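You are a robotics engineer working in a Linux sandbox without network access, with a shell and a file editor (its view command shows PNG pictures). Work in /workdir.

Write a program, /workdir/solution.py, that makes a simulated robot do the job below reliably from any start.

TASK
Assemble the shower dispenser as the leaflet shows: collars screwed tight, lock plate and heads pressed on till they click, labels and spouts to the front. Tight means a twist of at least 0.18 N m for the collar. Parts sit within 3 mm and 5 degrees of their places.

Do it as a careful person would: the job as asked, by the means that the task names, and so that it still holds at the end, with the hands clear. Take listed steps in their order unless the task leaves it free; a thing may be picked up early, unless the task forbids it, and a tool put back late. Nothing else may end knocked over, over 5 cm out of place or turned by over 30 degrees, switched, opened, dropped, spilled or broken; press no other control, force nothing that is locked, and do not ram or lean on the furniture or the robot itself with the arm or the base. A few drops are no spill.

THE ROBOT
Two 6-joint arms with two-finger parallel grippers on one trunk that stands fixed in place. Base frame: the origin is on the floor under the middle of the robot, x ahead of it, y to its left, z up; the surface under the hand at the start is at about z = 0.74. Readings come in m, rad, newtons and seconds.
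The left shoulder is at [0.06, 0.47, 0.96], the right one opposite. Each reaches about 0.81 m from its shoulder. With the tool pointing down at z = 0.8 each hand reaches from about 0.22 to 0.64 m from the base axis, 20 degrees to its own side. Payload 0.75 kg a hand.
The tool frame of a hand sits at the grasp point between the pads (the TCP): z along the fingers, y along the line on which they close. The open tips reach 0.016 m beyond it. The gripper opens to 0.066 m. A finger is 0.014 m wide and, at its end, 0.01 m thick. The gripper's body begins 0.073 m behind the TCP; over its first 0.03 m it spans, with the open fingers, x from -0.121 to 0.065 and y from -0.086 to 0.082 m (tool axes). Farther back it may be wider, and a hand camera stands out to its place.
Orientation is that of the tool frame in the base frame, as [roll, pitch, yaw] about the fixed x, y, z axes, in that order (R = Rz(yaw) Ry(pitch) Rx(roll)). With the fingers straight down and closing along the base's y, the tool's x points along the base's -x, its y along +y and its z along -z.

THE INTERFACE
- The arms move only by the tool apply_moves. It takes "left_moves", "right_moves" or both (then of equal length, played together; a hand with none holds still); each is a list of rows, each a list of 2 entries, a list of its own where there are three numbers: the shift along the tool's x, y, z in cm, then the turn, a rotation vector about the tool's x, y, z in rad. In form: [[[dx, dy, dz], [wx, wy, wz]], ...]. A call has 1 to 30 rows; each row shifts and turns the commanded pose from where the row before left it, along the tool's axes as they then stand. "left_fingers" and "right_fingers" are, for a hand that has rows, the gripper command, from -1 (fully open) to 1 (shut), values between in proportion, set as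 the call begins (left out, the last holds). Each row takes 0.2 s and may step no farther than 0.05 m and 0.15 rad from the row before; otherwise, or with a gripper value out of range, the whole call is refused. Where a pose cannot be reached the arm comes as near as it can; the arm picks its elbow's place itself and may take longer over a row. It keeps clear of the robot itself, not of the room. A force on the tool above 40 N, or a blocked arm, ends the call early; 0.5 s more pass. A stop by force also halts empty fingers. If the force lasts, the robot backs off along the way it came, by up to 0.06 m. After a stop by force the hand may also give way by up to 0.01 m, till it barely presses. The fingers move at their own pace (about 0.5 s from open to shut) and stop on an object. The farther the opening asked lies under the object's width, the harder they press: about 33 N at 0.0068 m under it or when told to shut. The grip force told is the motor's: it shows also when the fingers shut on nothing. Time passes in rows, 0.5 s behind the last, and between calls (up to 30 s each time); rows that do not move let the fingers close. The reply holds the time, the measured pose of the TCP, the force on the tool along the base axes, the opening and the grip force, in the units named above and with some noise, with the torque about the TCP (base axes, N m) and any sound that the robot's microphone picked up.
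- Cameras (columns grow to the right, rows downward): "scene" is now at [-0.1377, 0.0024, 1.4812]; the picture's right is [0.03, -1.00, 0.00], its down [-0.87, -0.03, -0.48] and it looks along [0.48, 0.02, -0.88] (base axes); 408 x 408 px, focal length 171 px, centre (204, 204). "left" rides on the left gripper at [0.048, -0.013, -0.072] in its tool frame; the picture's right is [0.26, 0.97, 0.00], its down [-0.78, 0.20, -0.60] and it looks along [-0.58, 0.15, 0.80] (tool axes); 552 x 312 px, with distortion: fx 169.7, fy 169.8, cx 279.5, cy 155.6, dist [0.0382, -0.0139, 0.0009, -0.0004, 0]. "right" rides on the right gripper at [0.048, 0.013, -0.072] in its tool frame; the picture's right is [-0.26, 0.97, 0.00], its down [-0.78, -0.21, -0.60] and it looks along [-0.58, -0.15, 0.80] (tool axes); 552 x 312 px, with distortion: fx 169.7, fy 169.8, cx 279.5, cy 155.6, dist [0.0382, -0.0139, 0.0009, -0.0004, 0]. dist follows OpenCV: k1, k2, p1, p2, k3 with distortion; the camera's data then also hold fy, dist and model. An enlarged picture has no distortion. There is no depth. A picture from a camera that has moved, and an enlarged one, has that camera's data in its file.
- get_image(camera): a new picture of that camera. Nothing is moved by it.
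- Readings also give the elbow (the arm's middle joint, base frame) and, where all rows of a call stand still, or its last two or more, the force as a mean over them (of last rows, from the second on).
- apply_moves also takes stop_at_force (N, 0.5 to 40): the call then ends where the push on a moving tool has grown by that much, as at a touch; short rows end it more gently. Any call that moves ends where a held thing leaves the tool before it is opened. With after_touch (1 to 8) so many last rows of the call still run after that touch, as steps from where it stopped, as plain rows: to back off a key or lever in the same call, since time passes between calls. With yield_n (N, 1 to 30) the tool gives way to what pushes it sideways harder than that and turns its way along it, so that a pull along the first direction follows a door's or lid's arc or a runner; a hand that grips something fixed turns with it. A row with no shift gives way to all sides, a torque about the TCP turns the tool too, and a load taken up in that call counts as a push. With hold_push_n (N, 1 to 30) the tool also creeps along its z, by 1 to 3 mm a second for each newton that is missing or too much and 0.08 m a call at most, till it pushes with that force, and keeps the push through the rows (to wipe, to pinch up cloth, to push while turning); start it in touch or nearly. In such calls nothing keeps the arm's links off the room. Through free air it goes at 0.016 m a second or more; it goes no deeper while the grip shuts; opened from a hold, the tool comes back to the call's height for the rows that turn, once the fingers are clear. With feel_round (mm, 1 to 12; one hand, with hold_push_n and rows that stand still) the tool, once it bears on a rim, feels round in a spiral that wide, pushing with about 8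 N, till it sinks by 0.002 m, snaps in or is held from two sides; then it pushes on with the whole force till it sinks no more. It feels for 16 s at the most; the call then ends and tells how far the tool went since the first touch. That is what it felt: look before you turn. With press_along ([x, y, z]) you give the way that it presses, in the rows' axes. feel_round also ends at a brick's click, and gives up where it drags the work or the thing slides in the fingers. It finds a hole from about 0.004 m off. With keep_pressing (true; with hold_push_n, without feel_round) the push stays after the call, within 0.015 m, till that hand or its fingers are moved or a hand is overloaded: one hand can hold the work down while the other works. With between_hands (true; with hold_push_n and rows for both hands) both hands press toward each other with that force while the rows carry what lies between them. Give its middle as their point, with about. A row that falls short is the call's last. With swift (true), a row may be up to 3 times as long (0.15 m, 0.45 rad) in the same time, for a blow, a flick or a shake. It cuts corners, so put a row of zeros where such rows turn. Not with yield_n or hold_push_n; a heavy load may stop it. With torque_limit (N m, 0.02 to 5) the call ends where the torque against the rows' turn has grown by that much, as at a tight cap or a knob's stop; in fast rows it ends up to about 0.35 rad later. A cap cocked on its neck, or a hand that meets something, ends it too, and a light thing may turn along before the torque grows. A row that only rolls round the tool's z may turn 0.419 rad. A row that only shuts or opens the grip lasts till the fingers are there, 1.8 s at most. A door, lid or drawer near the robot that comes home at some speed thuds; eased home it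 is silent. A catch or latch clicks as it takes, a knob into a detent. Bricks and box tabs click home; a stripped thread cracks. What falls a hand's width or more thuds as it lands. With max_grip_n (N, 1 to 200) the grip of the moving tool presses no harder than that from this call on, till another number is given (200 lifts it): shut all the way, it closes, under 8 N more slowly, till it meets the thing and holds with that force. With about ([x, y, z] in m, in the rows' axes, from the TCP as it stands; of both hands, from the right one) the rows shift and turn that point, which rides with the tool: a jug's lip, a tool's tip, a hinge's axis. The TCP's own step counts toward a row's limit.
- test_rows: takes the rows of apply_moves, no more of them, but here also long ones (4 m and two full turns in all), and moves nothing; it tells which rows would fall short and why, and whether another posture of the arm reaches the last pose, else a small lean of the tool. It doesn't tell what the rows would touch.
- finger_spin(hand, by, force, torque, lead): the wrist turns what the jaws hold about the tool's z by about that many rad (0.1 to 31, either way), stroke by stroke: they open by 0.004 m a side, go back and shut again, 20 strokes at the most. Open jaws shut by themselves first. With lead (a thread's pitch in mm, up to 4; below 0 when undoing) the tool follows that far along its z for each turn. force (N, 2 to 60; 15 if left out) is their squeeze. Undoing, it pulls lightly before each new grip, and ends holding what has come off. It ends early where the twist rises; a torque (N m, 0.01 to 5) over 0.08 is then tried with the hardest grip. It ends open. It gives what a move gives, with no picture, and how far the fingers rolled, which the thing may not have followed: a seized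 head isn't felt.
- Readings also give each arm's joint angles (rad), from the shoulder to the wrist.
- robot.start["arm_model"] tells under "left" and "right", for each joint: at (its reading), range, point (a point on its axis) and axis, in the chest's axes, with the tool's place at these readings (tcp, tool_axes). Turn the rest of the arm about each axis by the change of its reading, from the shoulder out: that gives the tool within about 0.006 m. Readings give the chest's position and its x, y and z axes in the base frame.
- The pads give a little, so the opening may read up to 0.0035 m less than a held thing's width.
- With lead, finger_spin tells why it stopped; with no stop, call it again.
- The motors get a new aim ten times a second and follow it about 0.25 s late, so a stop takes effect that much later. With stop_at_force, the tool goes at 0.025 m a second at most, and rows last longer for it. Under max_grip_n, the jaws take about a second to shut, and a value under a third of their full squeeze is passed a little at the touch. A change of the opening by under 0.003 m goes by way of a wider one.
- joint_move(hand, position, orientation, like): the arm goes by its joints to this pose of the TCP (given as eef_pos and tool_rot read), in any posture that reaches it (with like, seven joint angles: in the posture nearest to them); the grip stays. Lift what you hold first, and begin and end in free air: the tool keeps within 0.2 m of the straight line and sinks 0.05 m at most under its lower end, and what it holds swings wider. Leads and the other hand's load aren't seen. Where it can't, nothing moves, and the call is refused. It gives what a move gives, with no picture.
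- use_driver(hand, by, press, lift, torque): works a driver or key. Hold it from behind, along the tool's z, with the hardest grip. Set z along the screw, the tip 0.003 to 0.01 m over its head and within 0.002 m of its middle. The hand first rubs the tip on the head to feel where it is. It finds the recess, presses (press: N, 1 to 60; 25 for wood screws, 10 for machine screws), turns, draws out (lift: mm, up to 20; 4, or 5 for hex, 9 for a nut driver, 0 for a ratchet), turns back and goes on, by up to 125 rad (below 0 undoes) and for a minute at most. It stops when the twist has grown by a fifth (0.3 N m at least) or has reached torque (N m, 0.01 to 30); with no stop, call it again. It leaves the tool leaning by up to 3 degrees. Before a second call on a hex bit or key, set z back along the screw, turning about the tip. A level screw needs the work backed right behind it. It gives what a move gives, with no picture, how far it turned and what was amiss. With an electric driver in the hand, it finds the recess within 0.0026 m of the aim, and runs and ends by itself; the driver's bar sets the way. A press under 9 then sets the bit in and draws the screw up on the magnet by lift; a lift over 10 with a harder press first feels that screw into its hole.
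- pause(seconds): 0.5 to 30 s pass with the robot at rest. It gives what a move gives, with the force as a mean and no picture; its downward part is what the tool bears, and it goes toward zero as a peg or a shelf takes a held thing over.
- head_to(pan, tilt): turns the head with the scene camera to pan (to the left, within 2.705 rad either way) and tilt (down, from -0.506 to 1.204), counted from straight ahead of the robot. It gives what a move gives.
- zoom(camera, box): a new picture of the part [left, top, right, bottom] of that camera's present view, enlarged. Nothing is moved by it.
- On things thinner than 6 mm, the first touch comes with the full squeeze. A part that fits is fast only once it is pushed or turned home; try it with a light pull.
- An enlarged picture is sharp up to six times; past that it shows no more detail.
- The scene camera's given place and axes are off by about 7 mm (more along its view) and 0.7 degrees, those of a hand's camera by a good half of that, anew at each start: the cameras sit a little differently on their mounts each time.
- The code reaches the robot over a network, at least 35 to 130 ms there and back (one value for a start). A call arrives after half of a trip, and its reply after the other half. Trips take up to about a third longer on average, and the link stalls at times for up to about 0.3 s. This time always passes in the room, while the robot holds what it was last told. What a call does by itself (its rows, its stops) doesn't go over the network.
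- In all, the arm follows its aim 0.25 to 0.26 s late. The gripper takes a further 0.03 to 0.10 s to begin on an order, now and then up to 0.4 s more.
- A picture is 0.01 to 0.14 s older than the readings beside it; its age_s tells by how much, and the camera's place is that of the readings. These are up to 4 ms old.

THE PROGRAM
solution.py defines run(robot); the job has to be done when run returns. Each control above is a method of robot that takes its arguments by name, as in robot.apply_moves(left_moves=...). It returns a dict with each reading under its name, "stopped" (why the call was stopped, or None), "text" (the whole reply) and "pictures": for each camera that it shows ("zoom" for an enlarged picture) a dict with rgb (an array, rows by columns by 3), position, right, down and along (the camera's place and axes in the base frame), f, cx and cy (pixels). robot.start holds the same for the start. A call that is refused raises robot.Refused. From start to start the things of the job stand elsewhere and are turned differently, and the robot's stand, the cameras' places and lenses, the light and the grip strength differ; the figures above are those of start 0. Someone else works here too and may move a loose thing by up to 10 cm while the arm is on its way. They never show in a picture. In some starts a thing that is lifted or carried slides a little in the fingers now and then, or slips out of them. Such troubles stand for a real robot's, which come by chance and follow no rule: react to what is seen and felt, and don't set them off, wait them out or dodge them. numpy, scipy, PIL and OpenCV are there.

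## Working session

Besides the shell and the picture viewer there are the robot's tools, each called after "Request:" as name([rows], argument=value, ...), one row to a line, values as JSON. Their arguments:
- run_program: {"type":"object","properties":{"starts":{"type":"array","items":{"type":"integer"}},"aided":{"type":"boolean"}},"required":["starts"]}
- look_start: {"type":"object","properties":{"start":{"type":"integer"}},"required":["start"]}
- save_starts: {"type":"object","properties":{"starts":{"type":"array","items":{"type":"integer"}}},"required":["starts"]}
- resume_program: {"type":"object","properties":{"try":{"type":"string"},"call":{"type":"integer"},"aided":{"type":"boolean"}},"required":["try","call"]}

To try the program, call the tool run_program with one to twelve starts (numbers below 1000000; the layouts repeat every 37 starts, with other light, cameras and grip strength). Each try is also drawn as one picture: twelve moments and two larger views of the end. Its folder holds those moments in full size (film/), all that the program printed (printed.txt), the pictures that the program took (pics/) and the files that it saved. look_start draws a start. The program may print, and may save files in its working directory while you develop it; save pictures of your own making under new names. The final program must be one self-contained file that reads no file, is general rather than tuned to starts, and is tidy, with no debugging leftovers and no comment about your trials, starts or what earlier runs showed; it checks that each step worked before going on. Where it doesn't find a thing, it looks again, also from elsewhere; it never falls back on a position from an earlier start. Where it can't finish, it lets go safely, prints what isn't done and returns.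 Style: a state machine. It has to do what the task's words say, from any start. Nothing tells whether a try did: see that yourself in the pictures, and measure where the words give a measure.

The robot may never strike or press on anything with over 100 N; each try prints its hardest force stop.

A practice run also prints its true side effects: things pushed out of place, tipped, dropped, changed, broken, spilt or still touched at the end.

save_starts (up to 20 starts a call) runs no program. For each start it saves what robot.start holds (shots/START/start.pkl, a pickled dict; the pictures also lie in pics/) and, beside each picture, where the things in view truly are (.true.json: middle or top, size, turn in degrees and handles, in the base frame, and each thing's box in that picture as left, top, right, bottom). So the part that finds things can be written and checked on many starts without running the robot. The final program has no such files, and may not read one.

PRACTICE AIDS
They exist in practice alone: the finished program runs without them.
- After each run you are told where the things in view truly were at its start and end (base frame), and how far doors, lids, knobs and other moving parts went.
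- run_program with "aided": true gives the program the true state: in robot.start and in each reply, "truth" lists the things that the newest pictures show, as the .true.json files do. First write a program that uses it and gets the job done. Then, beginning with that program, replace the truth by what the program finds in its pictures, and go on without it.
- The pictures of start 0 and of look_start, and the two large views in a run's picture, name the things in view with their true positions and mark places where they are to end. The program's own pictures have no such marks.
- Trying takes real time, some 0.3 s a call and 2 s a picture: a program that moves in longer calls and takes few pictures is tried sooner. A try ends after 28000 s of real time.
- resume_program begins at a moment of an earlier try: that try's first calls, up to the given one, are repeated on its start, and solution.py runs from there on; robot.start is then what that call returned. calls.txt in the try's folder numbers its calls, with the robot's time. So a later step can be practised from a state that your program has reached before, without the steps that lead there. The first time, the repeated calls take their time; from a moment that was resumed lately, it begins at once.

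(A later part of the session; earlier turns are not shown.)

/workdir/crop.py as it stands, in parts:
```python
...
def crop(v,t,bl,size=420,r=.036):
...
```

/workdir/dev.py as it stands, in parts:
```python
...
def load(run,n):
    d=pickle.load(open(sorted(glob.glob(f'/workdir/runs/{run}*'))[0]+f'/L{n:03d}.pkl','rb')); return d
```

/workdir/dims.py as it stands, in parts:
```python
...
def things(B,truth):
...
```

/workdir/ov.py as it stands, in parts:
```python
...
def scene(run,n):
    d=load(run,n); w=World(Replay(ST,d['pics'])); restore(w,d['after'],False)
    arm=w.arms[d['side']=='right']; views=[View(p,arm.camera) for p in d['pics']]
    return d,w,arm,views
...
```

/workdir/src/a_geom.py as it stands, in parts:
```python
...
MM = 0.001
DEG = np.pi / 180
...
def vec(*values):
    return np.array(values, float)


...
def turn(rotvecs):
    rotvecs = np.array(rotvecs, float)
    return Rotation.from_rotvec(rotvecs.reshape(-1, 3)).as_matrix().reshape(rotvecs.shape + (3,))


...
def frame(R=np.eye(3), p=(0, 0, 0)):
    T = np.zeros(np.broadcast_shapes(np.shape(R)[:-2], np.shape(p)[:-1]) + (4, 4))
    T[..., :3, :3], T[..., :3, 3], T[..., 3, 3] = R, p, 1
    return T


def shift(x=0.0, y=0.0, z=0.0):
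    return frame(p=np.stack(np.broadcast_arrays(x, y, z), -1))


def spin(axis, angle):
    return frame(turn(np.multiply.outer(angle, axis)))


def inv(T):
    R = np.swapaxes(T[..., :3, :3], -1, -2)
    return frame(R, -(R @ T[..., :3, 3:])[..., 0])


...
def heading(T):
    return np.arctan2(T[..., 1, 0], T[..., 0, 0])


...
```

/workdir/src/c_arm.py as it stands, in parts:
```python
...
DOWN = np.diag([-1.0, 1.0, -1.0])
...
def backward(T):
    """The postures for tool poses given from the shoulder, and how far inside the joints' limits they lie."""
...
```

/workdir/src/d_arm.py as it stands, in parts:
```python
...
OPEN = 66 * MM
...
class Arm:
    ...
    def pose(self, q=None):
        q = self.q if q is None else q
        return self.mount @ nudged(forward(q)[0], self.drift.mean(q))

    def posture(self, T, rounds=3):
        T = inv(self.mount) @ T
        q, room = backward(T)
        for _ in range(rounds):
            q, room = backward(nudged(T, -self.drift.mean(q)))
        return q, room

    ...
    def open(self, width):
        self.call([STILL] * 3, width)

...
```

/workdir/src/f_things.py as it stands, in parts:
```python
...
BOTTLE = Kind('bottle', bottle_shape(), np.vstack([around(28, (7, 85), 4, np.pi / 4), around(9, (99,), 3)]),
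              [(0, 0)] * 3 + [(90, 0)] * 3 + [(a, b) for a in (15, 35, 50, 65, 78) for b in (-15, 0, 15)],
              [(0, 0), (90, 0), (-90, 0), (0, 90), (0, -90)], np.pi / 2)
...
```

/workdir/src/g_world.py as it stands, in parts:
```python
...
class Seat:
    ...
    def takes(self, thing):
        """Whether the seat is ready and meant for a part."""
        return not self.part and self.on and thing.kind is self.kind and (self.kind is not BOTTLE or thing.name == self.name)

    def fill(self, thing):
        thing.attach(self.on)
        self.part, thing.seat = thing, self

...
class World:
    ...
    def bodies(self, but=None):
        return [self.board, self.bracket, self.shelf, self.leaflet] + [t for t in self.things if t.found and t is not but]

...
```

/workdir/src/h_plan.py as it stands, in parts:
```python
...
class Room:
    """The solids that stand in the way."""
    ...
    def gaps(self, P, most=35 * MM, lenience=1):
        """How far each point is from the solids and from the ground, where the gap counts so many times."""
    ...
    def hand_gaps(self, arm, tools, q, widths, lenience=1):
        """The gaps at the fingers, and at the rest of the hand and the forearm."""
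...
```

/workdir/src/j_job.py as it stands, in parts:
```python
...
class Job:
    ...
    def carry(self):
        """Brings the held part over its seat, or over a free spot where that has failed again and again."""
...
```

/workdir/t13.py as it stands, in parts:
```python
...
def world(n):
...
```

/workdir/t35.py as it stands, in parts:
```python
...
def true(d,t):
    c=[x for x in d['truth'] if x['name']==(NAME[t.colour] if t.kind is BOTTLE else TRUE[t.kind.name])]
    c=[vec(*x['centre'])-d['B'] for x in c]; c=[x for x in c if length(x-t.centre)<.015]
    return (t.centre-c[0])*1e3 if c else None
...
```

```bash
cd /workdir; cat src/j_*.py; cat dbg.py; cat t13.py
```

```text
# ---------------------------------------------------------------- the state machine

PATIENCE = 450
HEAD_POSES = ((0, 0.9), (0.1, 1.05), (-0.1, 0.75))
PATCHES = np.array(list(product((-70, 90, 250), (-300, -100, 100, 300), (20,)))) * MM


class Job:
    """Each state is a method that does one step, checks it, and gives the next state."""

    def __init__(self, robot):
        self.robot, self.world = robot, World(robot)
        self.troubles = Trouble, ValueError, robot.Refused
        self.move = self.thing = self.seat = self.arm = None
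        self.head_turns = self.searches = self.swivels = 0
        self.ready = self.surveyed = self.reviewed = False
        self.unsearched = []

    def run(self):
        """Each step uses up some of the patience, and one that fails ten times as much."""
        state, patience = self.prepare, PATIENCE
        while state:
            try:
                state, patience = state(), patience - 1
            except self.troubles as trouble:
                print('Trouble: %s.' % trouble)
                state, patience = self.recover, patience - 10
            if state and patience < 0:
                state = self.give_up

    def prepare(self):
        """Takes the hands out of the scene camera's way, and finds the board."""
        for arm in self.world.arms:
            if not arm.parked:
                arm.follow(np.linspace(arm.q, arm.parking, 12)[1:])
        pan, tilt = HEAD_POSES[self.head_turns % len(HEAD_POSES)]
        self.head_turns += 1
        self.robot.head_to(pan=pan, tilt=tilt)
        self.ready = self.world.find_board()
        if not self.ready:
            raise Trouble('the board is not to be seen')
        self.world.find_leaflet()
        return self.survey

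    def survey(self):
        park(self.world, self.world.arms)
        self.ready = self.surveyed = self.world.survey()
        if not self.ready:
            raise Trouble('the board has moved')
        return self.choose

    def choose(self):
        """Picks what to do next within the leaflet's first step that is not yet done."""
        world = self.world
        if self.move and self.move.thing.held:
            return self.carry
        self.move = None
        step = next((step for step in world.steps if not all(seat.done for seat in step)), None)
        if step is None:
            return self.finish if self.reviewed else self.review
        for self.seat in step:
            if self.seat.part and not self.seat.done:
                return self.fasten
        parts = [thing for thing in world.things if not thing.seat and any(seat.takes(thing) for seat in step)]
        for self.thing in parts:
            if not self.thing.found:
                return self.search if self.surveyed else self.survey
            if self.thing.credit < (FAIR if self.thing.sure else GOOD) or world.seat_under(self.thing):
                return self.inspect
        known = [thing for thing in parts if thing.labelled() or len(thing.eyes) > 3]
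        self.thing = min(parts, key=lambda thing: len(thing.eyes))
        if known:
            self.move = best_move(world, known, step)
        return self.take if self.move else self.inspect

    def search(self):
        """Looks for a missing part through a hand's camera, patch by patch outward from where it was last."""
        world, thing = self.world, self.thing
        if not self.unsearched:
            self.searches += 1
            if self.searches > 4:
                return self.give_up
            self.unsearched = sorted(PATCHES, key=lambda patch: -length(patch - thing.centre)) + [thing.centre]
        middle = self.unsearched.pop()
        points = middle + CORNERS * vec(80, 100, 20) * MM
        arm, pose = viewpoint(world, points + 30 * MM * Z, shun=thing.eyes)
        if arm:
            bring(world, arm, pose)
            world.find(thing, world.look(arm, points=points), middle, 0.17)
            thing.found, thing.sure = thing.credit > FAIR, False
            thing.eyes.append(arm.camera.pose[:3, 3])
        if thing.found:
            self.unsearched, thing.eyes = [], []
            return self.inspect
        if self.unsearched:
            return self.search
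        park(world, world.arms)
        return self.prepare

    def inspect(self):
        """Takes a close look at a part, from a new side; at a bottle, from one where its label may be."""
        world, thing = self.world, self.thing
        if len(thing.eyes) > 7:
            return self.give_up
        sides = [] if thing.labelled() else [(thing.pose @ spin(Z, k * np.pi / 2))[:3, :3] @ -X for k in np.flatnonzero(thing.faces >= 0)]
        arm, pose = viewpoint(world, carry(thing.pose, thing.kind.core), sides, shun=thing.eyes)
        thing.eyes.append(thing.centre if arm is None else (pose @ arm.camera.local)[:3, 3])
        if arm is None:
            thing.found = self.surveyed = False
            return self.choose
        bring(world, arm, pose)
        self.arm = arm
        return self.check

    def check(self):
        """Looks at a part from where the hand is, and counts it as in a seat if it is."""
        world, thing = self.world, self.thing
        if not examine(world, self.arm, thing):
            self.surveyed = False
        seat = thing.found and thing.labelled() and world.seat_under(thing)
        if seat:
            seat.fill(thing)
            if not seat.rest:
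                seat.confirm()
        elif self.move and isinstance(self.move.seat, Seat):
            raise Trouble('the %s has not stayed in its place' % thing.name)
        return self.choose

    def take(self):
        self.arm, self.thing, self.surveyed = self.move.arm, self.move.thing, False
        if not grasp(self.world, self.move):
            return self.choose
        pick_up(self.world, self.move)
        self.thing.eyes = []
        return self.carry

    def carry(self):
        """Brings the held part over its seat, or over a free spot where that has failed again and again."""
        move = self.move
        if move.failures > 6:
            return self.give_up
        if move.failures > 1 or not move.can_land(self.world):
            move.seat, move.turn = spot_for(self.world, move), np.eye(4)
        deliver(self.world, move)
        return self.put_in if isinstance(move.seat, Seat) else self.set_down

    def put_in(self):
        move = self.move
        insert(self.world, move)
        let_go(self.world, move)
        if not move.thing.fast:
            return self.check
        examine(self.world, self.arm, move.thing)
        return self.choose

    def set_down(self):
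        sink(self.move)
        let_go(self.world, self.move)
        self.thing.visits.append(self.move.seat.pose)
        return self.check

    def fasten(self):
        """Screws a collar tight, or presses the plate or a head home."""
        world, seat, thing = self.world, self.seat, self.seat.part
        if not thing.fast and thing.kind is COLLAR:
            tighten(world, seat, self.arm)
        elif not thing.fast:
            press_home(world, seat)
        if not thing.fast:
            if not seat.holds(thing) or thing.credit < 0.3:
                seat.empty()
            raise Trouble('the %s is not fast' % seat.name)
        if thing.kind is HEAD and abs(seat.yaw()) > 3 * DEG and self.swivels < 6:
            return self.straighten
        if thing.kind is HEAD and self.reviewed and not thing.level and thing.presses < 5:
            return self.level
        seat.confirm()
        return self.choose

    def straighten(self):
        self.swivels += 1
        swivel(self.world, self.seat)
        return self.fasten

    def level(self):
        press_home(self.world, self.seat)
        return self.fasten

    def review(self):
        """Goes over the heads once more, as the work on its neighbours may have tilted or turned one."""
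        for seat in self.world.steps[-1]:
            seat.done, seat.part.level, seat.part.doubt = False, False, spread(0.7, 0.7, 0.7, 1, 1, 4)
        self.reviewed = True
        return self.choose

    def recover(self):
        if self.move:
            self.move.blame()
        for arm in self.world.arms:
            withdraw(self.world, arm)
        return self.survey if self.ready else self.prepare

    def finish(self):
        park(self.world, self.world.arms)
        print('The dispenser is assembled.')

    def give_up(self):
        """Sets down what is held, takes the hands away and tells what is left to do."""
        world, move = self.world, self.move
        try:
            for arm in world.arms:
                withdraw(world, arm)
            if move and move.thing.held:
                move.seat, move.turn = spot_for(world, move), np.eye(4)
                bring(world, move.arm, move.placing(move.seat.stations[0, 0]))
                sink(move)
                let_go(world, move)
            park(world, world.arms)
        except self.troubles as trouble:
            print('Trouble: %s.' % trouble)
        print('Not done: %s.' % ', '.join(seat.name for seat in world.seats if not seat.done))


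def run(robot):
    Job(robot).run()
# ================================================================ DEV HARNESS
import pickle, time, os, traceback
np.set_printoptions(precision=1, suppress=True, linewidth=200)
U = np.repeat([1e3, 1 / DEG], 3)
class Dbg: last = None; n = 0; calls = 0; truth = {}; B = None; f = None; looks = []; t = 0; cpu = time.process_time(); PICS = True
def log(*a):
    if Dbg.f is None: Dbg.f = open('log.txt', 'w')
    print('[%d %.0fs]' % (Dbg.calls, Dbg.t), *a, file=Dbg.f, flush=True)
def draw(view, bodies, blockers=None, scale=2, gamma=0.7, apart=3, im=None, color=(255, 0, 0)):
    if im is None: im = cv2.resize((255 * (view.rgb / 255.) ** gamma).astype(np.uint8), None, fx=scale, fy=scale, interpolation=cv2.INTER_CUBIC)
    if not bodies: return im
    t = Trace(view, bodies, bodies if blockers is None else blockers, apart)
    if t.count:
        t.project()
        for u, v in (t.uv + 0.5) * scale - 0.5: cv2.circle(im, (int(round(u * 16)), int(round(v * 16))), 12, color, -1, cv2.LINE_AA, 4)
    return im
NAME = {'green': 'shampoo bottle', 'blue': 'conditioner bottle', 'orange': 'body wash bottle'}
TRUE = {'pump': 'pump', 'collar': 'collar', 'head': 'pump head', 'plate': 'lock plate'}
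def versus(th):
    if Dbg.B is None: return ''
    c = [t for t in Dbg.truth if t['name'] == (NAME[th.colour] if th.kind is BOTTLE else TRUE[th.kind.name])]
    if not c: return ''
    tr = min(c, key=lambda t: length(th.centre + Dbg.B - t['centre']))
    return 'TRUE c%s yaw %s tilt %s err %s' % ((tr['centre'] - Dbg.B) * 1e3, wrap(tr['yaw'] + 90, 360), tr['tilt'], (th.centre + Dbg.B - tr['centre']) * 1e3)
def show(th): return '%s cr %.2f c%s yaw %.1f lean %.1f %s' % (th.name, th.credit, th.centre * 1e3, heading(th.pose) / DEG, lean(th.pose) / DEG, versus(th))
class Spy:
    def __init__(self, robot):
        self.robot, self.start, self.Refused = robot, robot.start, robot.Refused; self.note(robot.start)
    def note(self, r):
        Dbg.t = r.get('time', Dbg.t)
        if r.get('truth'):
            Dbg.truth = r['truth']
            for t in r['truth']:
                if t['name'] == 'dispenser bracket':
                    B = vec(*t['centre'][:2], .75)
                    if Dbg.B is None: Dbg.B = B
                    elif Dbg.last != (t['centre'], t['yaw']): log('BRACKET', (B - Dbg.B) * 1e3, t['yaw'] + 90)
                    Dbg.last = t['centre'], t['yaw']
    def __getattr__(self, name):
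        def call(**k):
            r = getattr(self.robot, name)(**k); Dbg.calls += 1; self.note(r)
            if name not in ('get_image', 'zoom'):
                h = k.get('hand') or ('left' if 'left_moves' in k else 'right')
                extra = [l for l in r['text'].split('\n') if not l.startswith(('left_', 'right_', 'time', 'chest', 'head pan', 'Done', 'truth', 'left joints', 'right joints'))]
                log('   ', name, h[0], len(k.get(h + '_moves', ())), {a: b for a, b in k.items() if 'moves' not in a and a != 'hand'} or '', 'F', np.array(r[h + '_ft_force']), 'M %.2f' % -(Rotation.from_euler('xyz', r[h + '_tool_rot']).as_matrix()[:, 2] @ r[h + '_moment']), 'w %.1f g %.0f' % (r[h + '_width'] * 1e3, r[h + '_grip_force']), r['stopped'] or '', ' | '.join(extra)[:600])
            return r
        return call
def frames(w): return [w.arms[0].tool, w.arms[1].tool, w.bracket] + w.things
def seats(w): return w.seats
def snapshot(w): return dict(things=[(t.name, t.found, t.sure, None if t.seat is None else seats(w).index(t.seat), t.local.copy(), None if t.parent is None else frames(w).index(t.parent), t.credit, t.doubt, t.faces.copy()) for t in w.things], done=[s.done for s in seats(w)], shelf=w.shelf.local, bracket=(w.bracket.local, w.bracket.doubt), leaflet=w.leaflet.local, scene=w.scene_camera.local, mats=dict(w.mats),
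    arms=[dict(q=a.q, told=a.told, mount=a.mount, cam=a.camera.local, width=a.width, tool=a.tool.local, drift=dict(a.drift.__dict__), slack=a.aim - a.q, calibrated=a.calibrated) for a in w.arms])
def restore(w, s, live=True):
    for t, (_, t.found, t.sure, seat, t.local, p, t.credit, t.doubt, t.faces) in zip(w.things, s['things']):
        t.parent = None if p is None else frames(w)[p]
        if 'done' in s and seat is not None: t.seat = seats(w)[seat]; t.seat.part = t; t.seat.done = s['done'][seat]
    w.shelf.local, w.leaflet.local, w.scene_camera.local, w.mats = s['shelf'], s['leaflet'], s['scene'], s['mats']
    if 'bracket' in s: w.bracket.local, w.bracket.doubt = s['bracket']
    for a, d in zip(w.arms, s['arms']):
        a.mount, a.camera.local, a.calibrated = d['mount'], d['cam'], d['calibrated']; a.drift.__dict__.update(d['drift'])
        a.locate(a.told if live else d['told']); a.aim = a.q + d['slack']
        if not live:
            a.width = d['width']; a.tool.local = d['tool']
            for f, k in zip(a.fingers, (-1, 1)): f.local = shift(y=k * a.width / 2)
_view = View.__init__
def view_init(self, picture, camera): _view(self, picture, camera); self.picture = picture
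View.__init__ = view_init
_look = World.look
def look(self, arm, focus=(), points=None, **k):
    before = snapshot(self); guess = arm.pose(); taken = []; failed = True
    _pic = self.picture
    def picture(*a, **k): taken.append(_pic(*a, **k)); return taken[-1]
    self.picture = picture
    try:
        views = _look(self, arm, focus, points, **k); failed = False
        return views
    finally:
        del self.picture
        Dbg.n += 1; bl = self.bodies() + arm.fingers
        log('LOOK', Dbg.n, arm.side, 'FAILED' if failed else '', 'tool', arm.pose()[:3, 3] * 1e3, 'moved', offset(guess, arm.pose()) * U, 'board %.2f %d' % support(taken[:1], [self.board, self.bracket], bl), 'br', (offset(np.eye(4), self.bracket.local) * U)[[0, 1, 5]])
        for t in focus: log('      ', show(t), 'inhand %s' % (np.r_[t.local[:3, 3] * 1e3, t.local[:3, 2] / DEG],) if t.held else '')
        pickle.dump(dict(before=before, after=snapshot(self), side=arm.side, focus=[self.things.index(t) for t in focus], points=points, pics=[v.picture for v in taken], truth=Dbg.truth, B=Dbg.B, call=Dbg.calls, k=k), open('L%03d.pkl' % Dbg.n, 'wb'))
World.look = look
_relocate = relocate
def relocate(mover, *a):
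    p = mover.local; r = _relocate(mover, *a)
    if r: log('  RELOCATED', getattr(mover, 'name', 'bracket'), offset(p, mover.local) * U)
    return r
_survey = World.survey
def survey(self, *a, **k):
    r = _survey(self, *a, **k); log('SURVEY')
    for t in self.things:
        if not t.seat and (not t.sure or t.kind is BOTTLE): log('      ', t.found, t.sure, show(t), t.faces if t.kind is BOTTLE else '')
    return r
World.survey = survey
_settle = Arm.settle
def settle(self, goal, point=(0, 0, 0), *a, **k):
    m0 = np.r_[self.miss(goal, point)] * U; r = _settle(self, goal, point, *a, **k); log('  settle', r, m0, '->', np.r_[self.miss(goal, point)] * U); return r
Arm.settle = settle
_glide = Arm.glide
def glide(self, goal, *a, **k):
    m0 = np.r_[self.miss(goal)] * U; r = _glide(self, goal, *a, **k); log('  glide', r, m0, '->', np.r_[self.miss(goal)] * U); return r
Arm.glide = glide
_travel = travel
def travel(world, arm, q, *a, **k):
    _travel(world, arm, q, *a, **k); log('  arrived', arm.side, offset(arm.pose(), arm.pose(q)) * U)
def checkpoint(w, name, **more): pickle.dump(dict(snapshot(w), B=Dbg.B, **more), open('C%03d_%s.pkl' % (Dbg.calls, name), 'wb')); log('CHECKPOINT', name)
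def showmove(m):
    T = m.taking(); P = m.seat.pose @ m.turn @ m.grasp
    log('MOVE cost %.2f' % m.cost, m.arm.side, m.thing.name, getattr(m.seat, 'name', 'STAGE'), 'from', T[:3, 3] * 1e3, 'z', T[:3, 2], 'x', T[:3, 0], 'to', P[:3, 3] * 1e3, 'z', P[:3, 2], 'x', P[:3, 0], 'w', m.width * 1e3)
def resume(robot, run, name):
    import glob
    f = sorted(glob.glob('/workdir/runs/%s*/C*%s.pkl' % (run, name)))[-1]; s = pickle.load(open(f, 'rb')); Dbg.calls = int(os.path.basename(f)[1:4]); Dbg.B = s.get('B', Dbg.B)
    if 'arm_model' not in robot.start or 'left' not in robot.start.get('pictures', {}):
        st = pickle.load(open('/workdir/shots/0/start.pkl', 'rb')); robot.start = dict(st, **{k: v for k, v in robot.start.items() if k != 'pictures'})
    w = World(robot); restore(w, s); return w, s
def _state(name):
    f = getattr(Job, name)
    def g(self):
        if name != 'choose': log('STATE', name, self.thing.name if self.thing and name not in ('take', 'fasten') else '')
        if name == 'take': showmove(self.move)
        try: return f(self)
        except Exception as e:
            log('TROUBLE', repr(e), '' if isinstance(e, Trouble) else traceback.format_exc()); raise
        finally:
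            if name in ('check', 'fasten') and (name == 'check' or self.seat.part):
                for s in self.world.seats:
                    if s.part is (self.thing if name == 'check' else self.seat.part) and s.part: log('MISFIT', s.name, s.done, np.array(s.misfit(s.part)) * [1e3, 1e3, 57.3])
    setattr(Job, name, g)
for _n in 'prepare survey choose search inspect check take carry put_in set_down fasten straighten level review recover finish give_up'.split(): _state(_n)
_press = Arm.press
def press(self, *a, **k):
    _follow = self.follow; rec = [(self.q, self.aim, self.reply[self.side + '_ft_force'], self.reply[self.side + '_moment'])]; p0 = self.pose()
    def follow(*a, **k):
        r = _follow(*a, **k); rec.append((self.q, self.aim, self.reply[self.side + '_ft_force'], self.reply[self.side + '_moment']))
        log('  press', offset(p0, self.pose()) * U, 'F', np.array(rec[-1][2]), 'clicks', self.clicks); return r
    self.follow = follow
    try: return _press(self, *a, **k)
    finally: del self.follow; pickle.dump(rec, open('P%04d.pkl' % Dbg.calls, 'wb'))
Arm.press = press
def dev_run(robot, edit=None, limit=8):
    global PATIENCE
    PATIENCE = 110 + 14 * limit; t0 = time.time()
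    try:
        job = Job(Spy(robot))
        if edit: edit(job)
        job.run()
    except Exception:
        log(traceback.format_exc()); print(traceback.format_exc()[-700:])
    log('END real %.0f cpu %.0f' % (time.time() - t0, time.process_time() - Dbg.cpu))
from dev import *
import json
WS=pickle.load(open('WS.pkl','rb')); ST=pickle.load(open('shots/1/start.pkl','rb'))
def world(n):
    w=World(Replay(ST,[])); tr=[]
    for f in glob.glob(f'shots/{n}/pics/*scene.true.json'): tr+=(lambda j: j if isinstance(j,list) else j['things'])(json.load(open(f)))
    ws=[r for r in WS if int(r[-2:])%37==n]
    if ws: tr=pickle.load(open(ws[0]+'/log.pkl','rb'))['truth']
    B=[vec(*t['centre'][:2],.75) for t in tr if 'bracket' in t['name']][0]
    w.shelf.local=base=shift(*-B); w.leaflet.local=shift(.42,0,-.01)
    for t in tr:
        if t['name']=='leaflet': w.leaflet.local=shift(*(t['centre']-B)[:2],-.01)@spin(Z,(t['yaw']+90)*DEG)
    for a in w.arms: a.mount=base@a.shoulder; a.locate(a.shoulder@forward(a.parking)[0])
    if ws:
        for t,(t.found,t.sure,t.local,t.credit,_) in zip(w.things,WS[ws[0]][0]):
            t.found=t.found and t.credit>.52 or t.kind is BOTTLE
        w.leaflet.local=WS[ws[0]][3]
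    else:
        for k,t in enumerate(w.things):
            c=[x for x in tr if x['name']==(NAME[t.colour] if t.kind is BOTTLE else TRUE[t.kind.name])]
            if t.kind is PUMP: t.local=PUMP.homes[k-4]; t.found=t.sure=True
            elif c:
                tr.remove(c[0]); x=c[0]; R=spin(Z,(x['yaw']+90)*DEG)
                if x['tilt']>30: print('  skip',t.name,x['tilt']); R=R@spin(X,90*DEG)
                t.local=frame(p=x['centre']-B)@R@shift(*-t.kind.middle); t.found=t.sure=True
                if x['tilt']>30: t.local=t.kind.grounded(t.local)
    for t in w.things: t.faces[0]=1; t.sure=True
    fix={0:(0,(291,194,15),(.99,.12,0)),6:(2,(273,168,27),(.965,.03,.26)),21:(0,(271,167,34),(.88,.18,.44)),29:(2,(311,251,15),(.9,.4,0))}
    if n in fix:
        k,c,z=fix[n]; z=unit(vec(*z)); y=unit(np.cross(z,Z)); w.things[k].local=frame(np.c_[np.cross(y,z),y,z],vec(*c)*MM)@shift(*-BOTTLE.middle)
    return w,B
if __name__=='__main__':
  for n in map(int,sys.argv[1:]):
    w,B=world(n); out=[]; t0=time.time()
    for step in w.steps:
        for i in range(9):
            parts=[t for t in w.things if t.found and not t.seat and any(s.takes(t) for s in step)]
            if not parts: break
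            m=best_move(w,parts,step)
            if not m:
                out.append('NONE(%s %s)'%(parts[0].name,parts[0].centre*1e3)); t=parts[0]; s=[s for s in step if s.takes(t)][0]
            else: t,s=m.thing,m.seat; out.append('%s%s%.1f%s'%(t.name[:2],m.arm.side[0].upper(),m.cost,'' if isinstance(s,Seat) else '*'))
            t.local=s.pose
            if isinstance(s,Seat):
                s.fill(t)
                if t.kind is COLLAR:
                    try: a,tilt,f,l=plan_stroke(w,t,None); out.append('(%s %d %.1f)'%(a.side[0],tilt/DEG,f-l))
                    except Trouble: out.append('(NOSTROKE)')
    print(n,B[:2],' '.join(out),'%.0fs'%(time.time()-t0),flush=True)
```

```bash
cd /workdir; ls shots/21 shots/21/pics; ls runs | grep -E "start(21|58|95|132)$"; python - <<'E'
import json,glob
for f in glob.glob('shots/21/pics/*scene.true.json'):
    j=json.load(open(f)); j=j if isinstance(j,list) else j['things']
    for t in j: print({k:v for k,v in t.items() if k in('name','centre','size','yaw','tilt')})
E
cat t41.py
```

```text
shots/21:
pics
start.pkl

shots/21/pics:
000_left.json
000_left.png
000_left.true.json
000_right.json
000_right.png
000_right.true.json
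000_scene.json
000_scene.png
000_scene.true.json
013_start58
{'name': 'shampoo bottle', 'centre': [0.666, 0.107, 0.784], 'size': [0.05, 0.05, 0.106], 'yaw': 104.0, 'tilt': 64}
{'name': 'pump', 'centre': [0.565, 0.24, 0.816], 'size': [0.023, 0.023, 0.12], 'yaw': -90.0, 'tilt': 0}
{'name': 'conditioner bottle', 'centre': [0.5, 0.104, 0.803], 'size': [0.05, 0.05, 0.106], 'yaw': 175.0, 'tilt': 0}
{'name': 'pump', 'centre': [0.565, 0.18, 0.816], 'size': [0.023, 0.023, 0.12], 'yaw': -90.0, 'tilt': 0}
{'name': 'body wash bottle', 'centre': [0.359, 0.248, 0.803], 'size': [0.05, 0.05, 0.106], 'yaw': 99.0, 'tilt': 0}
{'name': 'collar', 'centre': [0.39, -0.255, 0.758], 'size': [0.032, 0.03, 0.016], 'yaw': -90.0, 'tilt': 0}
{'name': 'pump head', 'centre': [0.541, -0.275, 0.772], 'size': [0.025, 0.053, 0.021], 'yaw': -90.0, 'tilt': 0}
{'name': 'collar', 'centre': [0.4, -0.308, 0.758], 'size': [0.032, 0.03, 0.016], 'yaw': -146.0, 'tilt': 0}
{'name': 'pump head', 'centre': [0.541, -0.335, 0.772], 'size': [0.025, 0.053, 0.021], 'yaw': -90.0, 'tilt': 0}
{'name': 'collar', 'centre': [0.39, -0.375, 0.758], 'size': [0.032, 0.03, 0.016], 'yaw': -90.0, 'tilt': 0}
{'name': 'pump head', 'centre': [0.541, -0.395, 0.772], 'size': [0.025, 0.053, 0.021], 'yaw': -90.0, 'tilt': 0}
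{'name': 'lock plate', 'centre': [0.56, -0.09, 0.766], 'size': [0.238, 0.046, 0.005], 'yaw': -90.0, 'tilt': 0}
{'name': 'dispenser bracket', 'centre': [0.395, -0.06, 0.806], 'size': [0.24, 0.07, 0.112], 'yaw': -90.0, 'tilt': 0}
{'name': 'dispenser parts board', 'centre': [0.465, -0.06, 0.792], 'size': [0.78, 0.31, 0.104], 'yaw': -90.0, 'tilt': 0}
{'name': 'yellow cloth', 'centre': [0.469, 0.465, 0.746]}
# Monte Carlo: a loose part somewhere on the board; is there a move?
from t13 import *
import sys
rng=np.random.default_rng(int(sys.argv[2])); kind={'h':HEAD,'c':COLLAR,'b':BOTTLE}[sys.argv[1]]
for trial in range(int(sys.argv[3])):
    n=rng.choice([1,4,5,10,13,20,22,23,26,30,32,35]); w,B=world(n)
    k={HEAD:4,COLLAR:2,BOTTLE:0}[kind]
    for step in w.steps[:k]:
        for s in step:
            t=[t for t in w.things if not t.seat and s.takes(t)][0]; t.local=s.pose; t.found=t.sure=True; s.fill(t)
    last=rng.integers(3)
    for s in w.steps[k][:last]+w.steps[k][last+1:]:
        t=[t for t in w.things if not t.seat and s.takes(t)][0]; t.local=s.pose; t.found=t.sure=True; s.fill(t)
    h=[t for t in w.things if t.kind is kind and not t.seat][0]; h.found=h.sure=True
    rests={HEAD:[(0,0),(0,-21),(0,-21),(12,-21),(-12,-21),(93,-12),(-93,-12)],COLLAR:[(0,0)],BOTTLE:[(0,0)]}[kind]
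    room=Room(w.bodies(but=h))
    while 1:
        a,b=rests[rng.integers(len(rests))]
        p=vec(rng.uniform(-70,215),rng.uniform(-370,100) if kind is not BOTTLE else rng.uniform(-100,370),0)*MM
        h.local=kind.grounded(frame(p=p)@spin(Z,rng.uniform(-3.2,3.2))@spin(Y,b*DEG)@spin(X,a*DEG)@shift(*-kind.middle))
        P=carry(h.local,kind.shape.table[:,:3]); g=room.gaps(P+1*MM*Z,lenience=100).min()
        if 0<g<(.008 if trial%3 else 1) and ground(P).min()==0: break
    out='%d %s rest %s hd %d gap %.0f seat %d:'%(n,h.centre[:2]*1e3,(a,b),heading(h.pose)/DEG,g*1e3,last); t0=time.time()
    for i in range(5):
        m=best_move(w,[h],w.steps[k])
        if not m: out+=' NONE'; break
        out+=' %s%.1f/%.0f'%(m.arm.side[0],m.cost,m.width*1e3)
        if isinstance(m.seat,Seat): break
        h.local=m.seat.pose; h.visits.append(h.local)
    print(out,'%.0fs'%(time.time()-t0),flush=True)
```

```bash
cd /workdir; ls runs/013_start58 runs/013_start58/pics runs/013_start58/film | head -60; cat runs/013_start58/printed.txt | head -20; ls runs | tail -12
```

```text
runs/013_start58:
calls.txt
film.png
log.pkl
printed.txt
solution.py
034_start113
034_start209
034_start83
034_start92
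035_start44
035_start49
035_start53
035_start89
036_start101
036_start107
036_start68
036_start71ls: cannot access 'runs/013_start58/pics': No such file or directory
ls: cannot access 'runs/013_start58/film': No such file or directory
```

Request:
look_start(start=21)

```text
time: 0.0
left_eef_pos: [0.281, 0.6188, 1.0768]
left_tool_rot: [-3.129, -0.016, -3.141]
left_ft_force: [0.1, -0.1, 0.3]
left_moment: [0.08, -0.01, -0.03]
left_width: 0.066
left_grip_force: 0.0
left_joint angles: [-0.593, -0.291, 0.0, 1.822, 0.0, 1.632, -0.593]
left_elbow: [0.0362, 0.4536, 1.2663]
right_eef_pos: [0.3616, -0.2083, 1.0299]
right_tool_rot: [-3.135, -0.011, -3.138]
right_ft_force: [-0.2, -0.6, -0.5]
right_moment: [-0.07, -0.03, 0.0]
right_width: 0.0659
right_grip_force: 0.0
right_joint angles: [0.714, 0.147, 0.0, 1.487, 0.002, 1.522, 0.709]
right_elbow: [0.1357, -0.4032, 1.2497]
chest position: [-0.0001, -0.0001, 0.9601]
chest axes: [[1.0, -0.0002, 0.0], [0.0002, 1.0, 0.0], [0.0, 0.0, 1.0]]
head pan, tilt: [0.009, 0.965]
pictures: runs/037_start21/pics/000_scene.png, runs/037_start21/pics/000_right.png, runs/037_start21/pics/000_left.png
```

```bash
cd /workdir; python - <<'E'
from PIL import Image
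a=Image.open('runs/037_start21/pics/000_scene.png'); print(a.size)
b=Image.open('shots/21/pics/000_scene.png').crop((100,90,260,210)).resize((960,720),Image.BICUBIC)
c=Image.open('runs/013_start58/film.png'); print(c.size)
b.save('v/a.png')
E
```

```text
(408, 408)
(1280, 1000)
```

View /workdir/runs/013_start58/film.png

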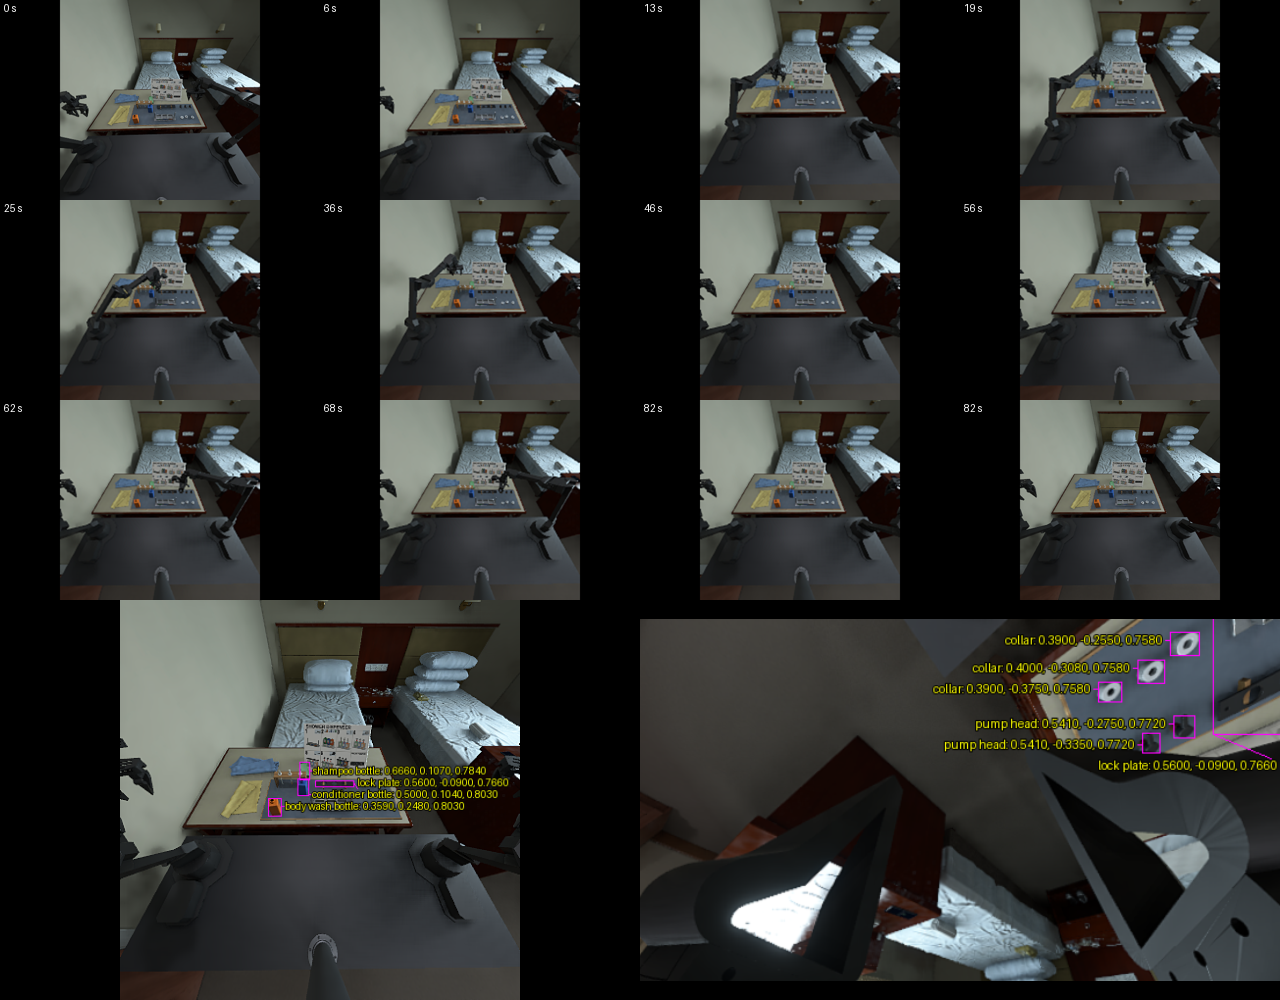

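View /workdir/v/a.png

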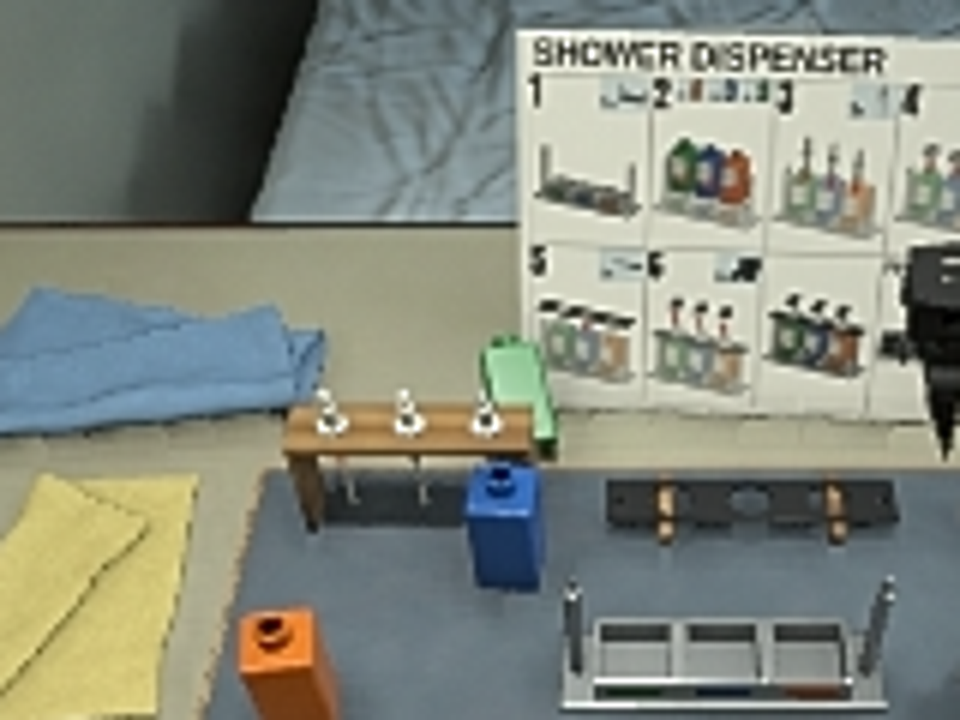

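```bash
cd /workdir; cat > t51.py <<'E'
from t13 import *
w,B=world(21); t=w.things[0]; arm=w.arms[0]
print('leaflet',w.leaflet.local[:3,3],heading(w.leaflet.local)/DEG, 'pose',t.pose.round(2))
for o in w.things[1:3]:
    s=[s for s in w.steps[0] if s.takes(o)][0]; o.local=s.pose; s.fill(o)
room=Room(w.bodies(but=t)); own=Room([t])
print('gap of bottle to room',room.gaps(carry(t.pose,BOTTLE.shape.table[:,:3])).min())
rng=np.random.default_rng(0); n=300000
lev=rng.uniform(4,90,n); side=rng.uniform(-24,24,n); tilt=rng.uniform(-180,180,n); ax=rng.uniform(-30,30,n); az=rng.uniform(-30,30,n); flip=rng.integers(2,size=n); dep=rng.uniform(4,12,n)
pinch=shift(side*MM,0,lev*MM)@spin(Z,flip*np.pi)
tools=t.pose@pinch@frame(turn(np.c_[ax,0*ax,az]*DEG))@frame(DOWN)@spin(Y,tilt*DEG)@shift(z=-dep*MM)
k=np.flatnonzero(backward(inv(arm.mount)@tools)[1]>0.03); print(len(k))
q,play=arm.posture(tools[k],1)
f,b=room.hand_gaps(arm,tools[k],q,np.full(len(k),OPEN),3); f=f.min(1); b=b.min(1)
of,ob=own.hand_gaps(arm,tools[k],q,np.full(len(k),OPEN),3); of=np.minimum(of.min(1),ob.min(1))
ok=(f>1*MM)&(b>3*MM)&(of>1*MM); print(ok.sum())
sk=np.hypot(ax,az)[k]
for i in sorted(np.flatnonzero(ok),key=lambda i:sk[i])[:25]:
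    j=k[i]; print('skew %.0f (%.0f %.0f) lev %.0f side %.0f tilt %.0f flip %d dep %.0f play %.2f fing %.0f bulk %.0f own %.1f'%(sk[i],ax[j],az[j],lev[j],side[j],tilt[j],flip[j],dep[j],play[i],f[i]*1e3,b[i]*1e3,of[i]*1e3),tools[j][:3,2].round(2).tolist())
E
time python t51.py
```

```text
leaflet [ 0.4  -0.05 -0.01] -2.1135112018828033 pose [[-0.43  0.2   0.88  0.22]
 [-0.09 -0.98  0.18  0.16]
 [ 0.9   0.    0.44  0.01]
 [ 0.    0.    0.    1.  ]]
gap of bottle to room 0.0031514174677431585
13036
8
skew 8 (7 -4) lev 51 side 6 tilt -112 flip 1 dep 8 play 0.11 fing 3 bulk 4 own 6.1 [0.74, 0.04, -0.67]
skew 13 (13 -4) lev 28 side -2 tilt -107 flip 1 dep 11 play 0.20 fing 2 bulk 3 own 2.8 [0.69, 0.01, -0.73]
skew 14 (5 -13) lev 87 side 13 tilt -138 flip 1 dep 8 play 0.05 fing 15 bulk 3 own 3.7 [0.96, -0.03, -0.26]
skew 19 (-10 -16) lev 87 side -4 tilt 107 flip 0 dep 7 play 0.07 fing 25 bulk 3 own 2.2 [0.69, -0.18, -0.7]
skew 20 (1 -20) lev 82 side 12 tilt -134 flip 1 dep 8 play 0.16 fing 10 bulk 5 own 5.0 [0.95, -0.07, -0.3]
skew 20 (1 -20) lev 89 side 19 tilt -140 flip 1 dep 9 play 0.07 fing 13 bulk 3 own 5.0 [0.98, -0.04, -0.19]
skew 27 (-13 -23) lev 86 side -1 tilt -102 flip 1 dep 6 play 0.09 fing 20 bulk 5 own 1.4 [0.67, -0.2, -0.71]
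skew 33 (-18 -27) lev 90 side -16 tilt -103 flip 1 dep 12 play 0.12 fing 14 bulk 3 own 1.7 [0.71, -0.23, -0.66]
real	0m4.943s
user	0m4.814s
sys	0m1.566s
```

```bash
cd /workdir; cat > t52.py <<'E'
from t13 import *
w,B=world(int(sys.argv[1])); t=w.things[0]; arm=w.arms[0]
for o in w.things[1:3]:
    s=[s for s in w.steps[0] if s.takes(o)][0]; o.local=s.pose; s.fill(o)
room=Room(w.bodies(but=t)); own=Room([t]); rng=np.random.default_rng(0)
def ev(P,flip):
    lev,side,tilt,ax,az,dep=P.T
    tools=t.pose@shift(side*MM,0,lev*MM)@spin(Z,flip*np.pi)@frame(turn(np.c_[ax,0*ax,az]*DEG))@frame(DOWN)@spin(Y,tilt*DEG)@shift(z=-dep*MM)
    q,play=arm.posture(tools,1); W=np.full(len(P),OPEN)
    f,b=room.hand_gaps(arm,tools,q,W,3); of,ob=own.hand_gaps(arm,tools,q,W,3)
    return tools,play,f.min(1)*1e3,b.min(1)*1e3,np.minimum(of.min(1),ob.min(1))*1e3
def merit(P,flip):
    _,play,f,b,o=ev(P,flip); return np.min([(play-0.1)*300+6,f+4.5,b,(o-1)*4],0)
for flip,lo,hi in ((1,-160,-60),(0,60,160)):
  for l0,l1 in ((6,40),(40,70),(70,86)):
    for sk in (0,12,24):
        L=vec(l0,-20,lo,-sk,-sk,8); H=vec(l1,20,hi,sk,sk,12)
        P=rng.uniform(L,H,(3000,6))
        for it in range(9):
            m=merit(P,flip); P=P[np.argsort(-m)[:30]]; best=P[:1]; P=np.clip(np.repeat(P,20,0)+rng.normal(0,1,(600,6))*(H-L)*.12*.7**it,L,H); P[0]=best
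        T,play,f,b,o=ev(best,flip); print(flip,(l0,l1),sk,best[0].round(0),'play %.2f f %.0f b %.0f own %.1f'%(play[0],f[0],b[0],o[0]),T[0,:3,2].round(2).tolist(),flush=True)
E
time python t52.py 21
```

```text
1 (6, 40) 0 [  11.   20. -113.    0.    0.   12.] play 0.24 f -2 b 2 own 10.4 [0.74, 0.15, -0.65]
1 (6, 40) 12 [  21.   -3. -101.   11.   -5.   10.] play 0.12 f 1 b 5 own 5.4 [0.6, -0.01, -0.8]
1 (6, 40) 24 [  31.   -4. -120.    8.   -5.    8.] play 0.20 f 3 b 5 own 4.4 [0.83, 0.02, -0.56]
1 (40, 70) 0 [  41.   20. -117.    0.    0.   11.] play 0.09 f 1 b -0 own 10.4 [0.78, 0.16, -0.6]
1 (40, 70) 12 [  50.    4. -114.    8.   -3.    9.] play 0.11 f 3 b 5 own 5.3 [0.76, 0.05, -0.65]
1 (40, 70) 24 [  51.    2. -114.    9.   -2.   10.] play 0.10 f 4 b 5 own 5.0 [0.77, 0.05, -0.64]
1 (70, 86) 0 [  70.   20. -124.    0.    0.   12.] play -0.09 f 3 b -3 own 10.4 [0.85, 0.17, -0.49]
1 (70, 86) 12 [  85.   11. -129.    8.   -5.   11.] play 0.10 f 12 b 7 own 6.1 [0.91, 0.02, -0.42]
1 (70, 86) 24 [  85.   14. -136.    3.  -16.   11.] play 0.14 f 10 b 7 own 6.1 [0.96, -0.04, -0.28]
0 (6, 40) 0 [ 13.  20. 114.   0.   0.  12.] play 0.24 f -2 b 2 own 4.7 [0.75, 0.15, -0.64]
0 (6, 40) 12 [ 17.  -5.  99. -11.  -6.  10.] play 0.10 f 1 b 5 own 5.3 [0.58, -0.01, -0.82]
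0 (6, 40) 24 [ 16. -11. 102.  -2.  -9.   9.] play 0.20 f 7 b 4 own 4.9 [0.63, -0.04, -0.77]
0 (40, 70) 0 [ 40.  20. 117.   0.   0.  12.] play 0.10 f 1 b -0 own 8.5 [0.78, 0.16, -0.6]
0 (40, 70) 12 [ 50.   5. 113.  -8.  -3.   8.] play 0.12 f 2 b 5 own 5.4 [0.76, 0.04, -0.65]
0 (40, 70) 24 [ 51.   3. 113.  -8.  -3.  10.] play 0.11 f 3 b 5 own 5.2 [0.76, 0.05, -0.65]
0 (70, 86) 0 [ 70.  20. 124.   0.   0.  12.] play -0.09 f 3 b -3 own 1.5 [0.85, 0.17, -0.49]
0 (70, 86) 12 [ 85.  18. 114. -12. -10.  10.] play 0.26 f 11 b 4 own 5.7 [0.77, -0.09, -0.63]
0 (70, 86) 24 [ 76.  20.  91.   5. -23.  11.] play 0.21 f 12 b 6 own 5.1 [0.5, -0.29, -0.81]
real	0m15.149s
user	0m27.811s
sys	0m0.743s
```

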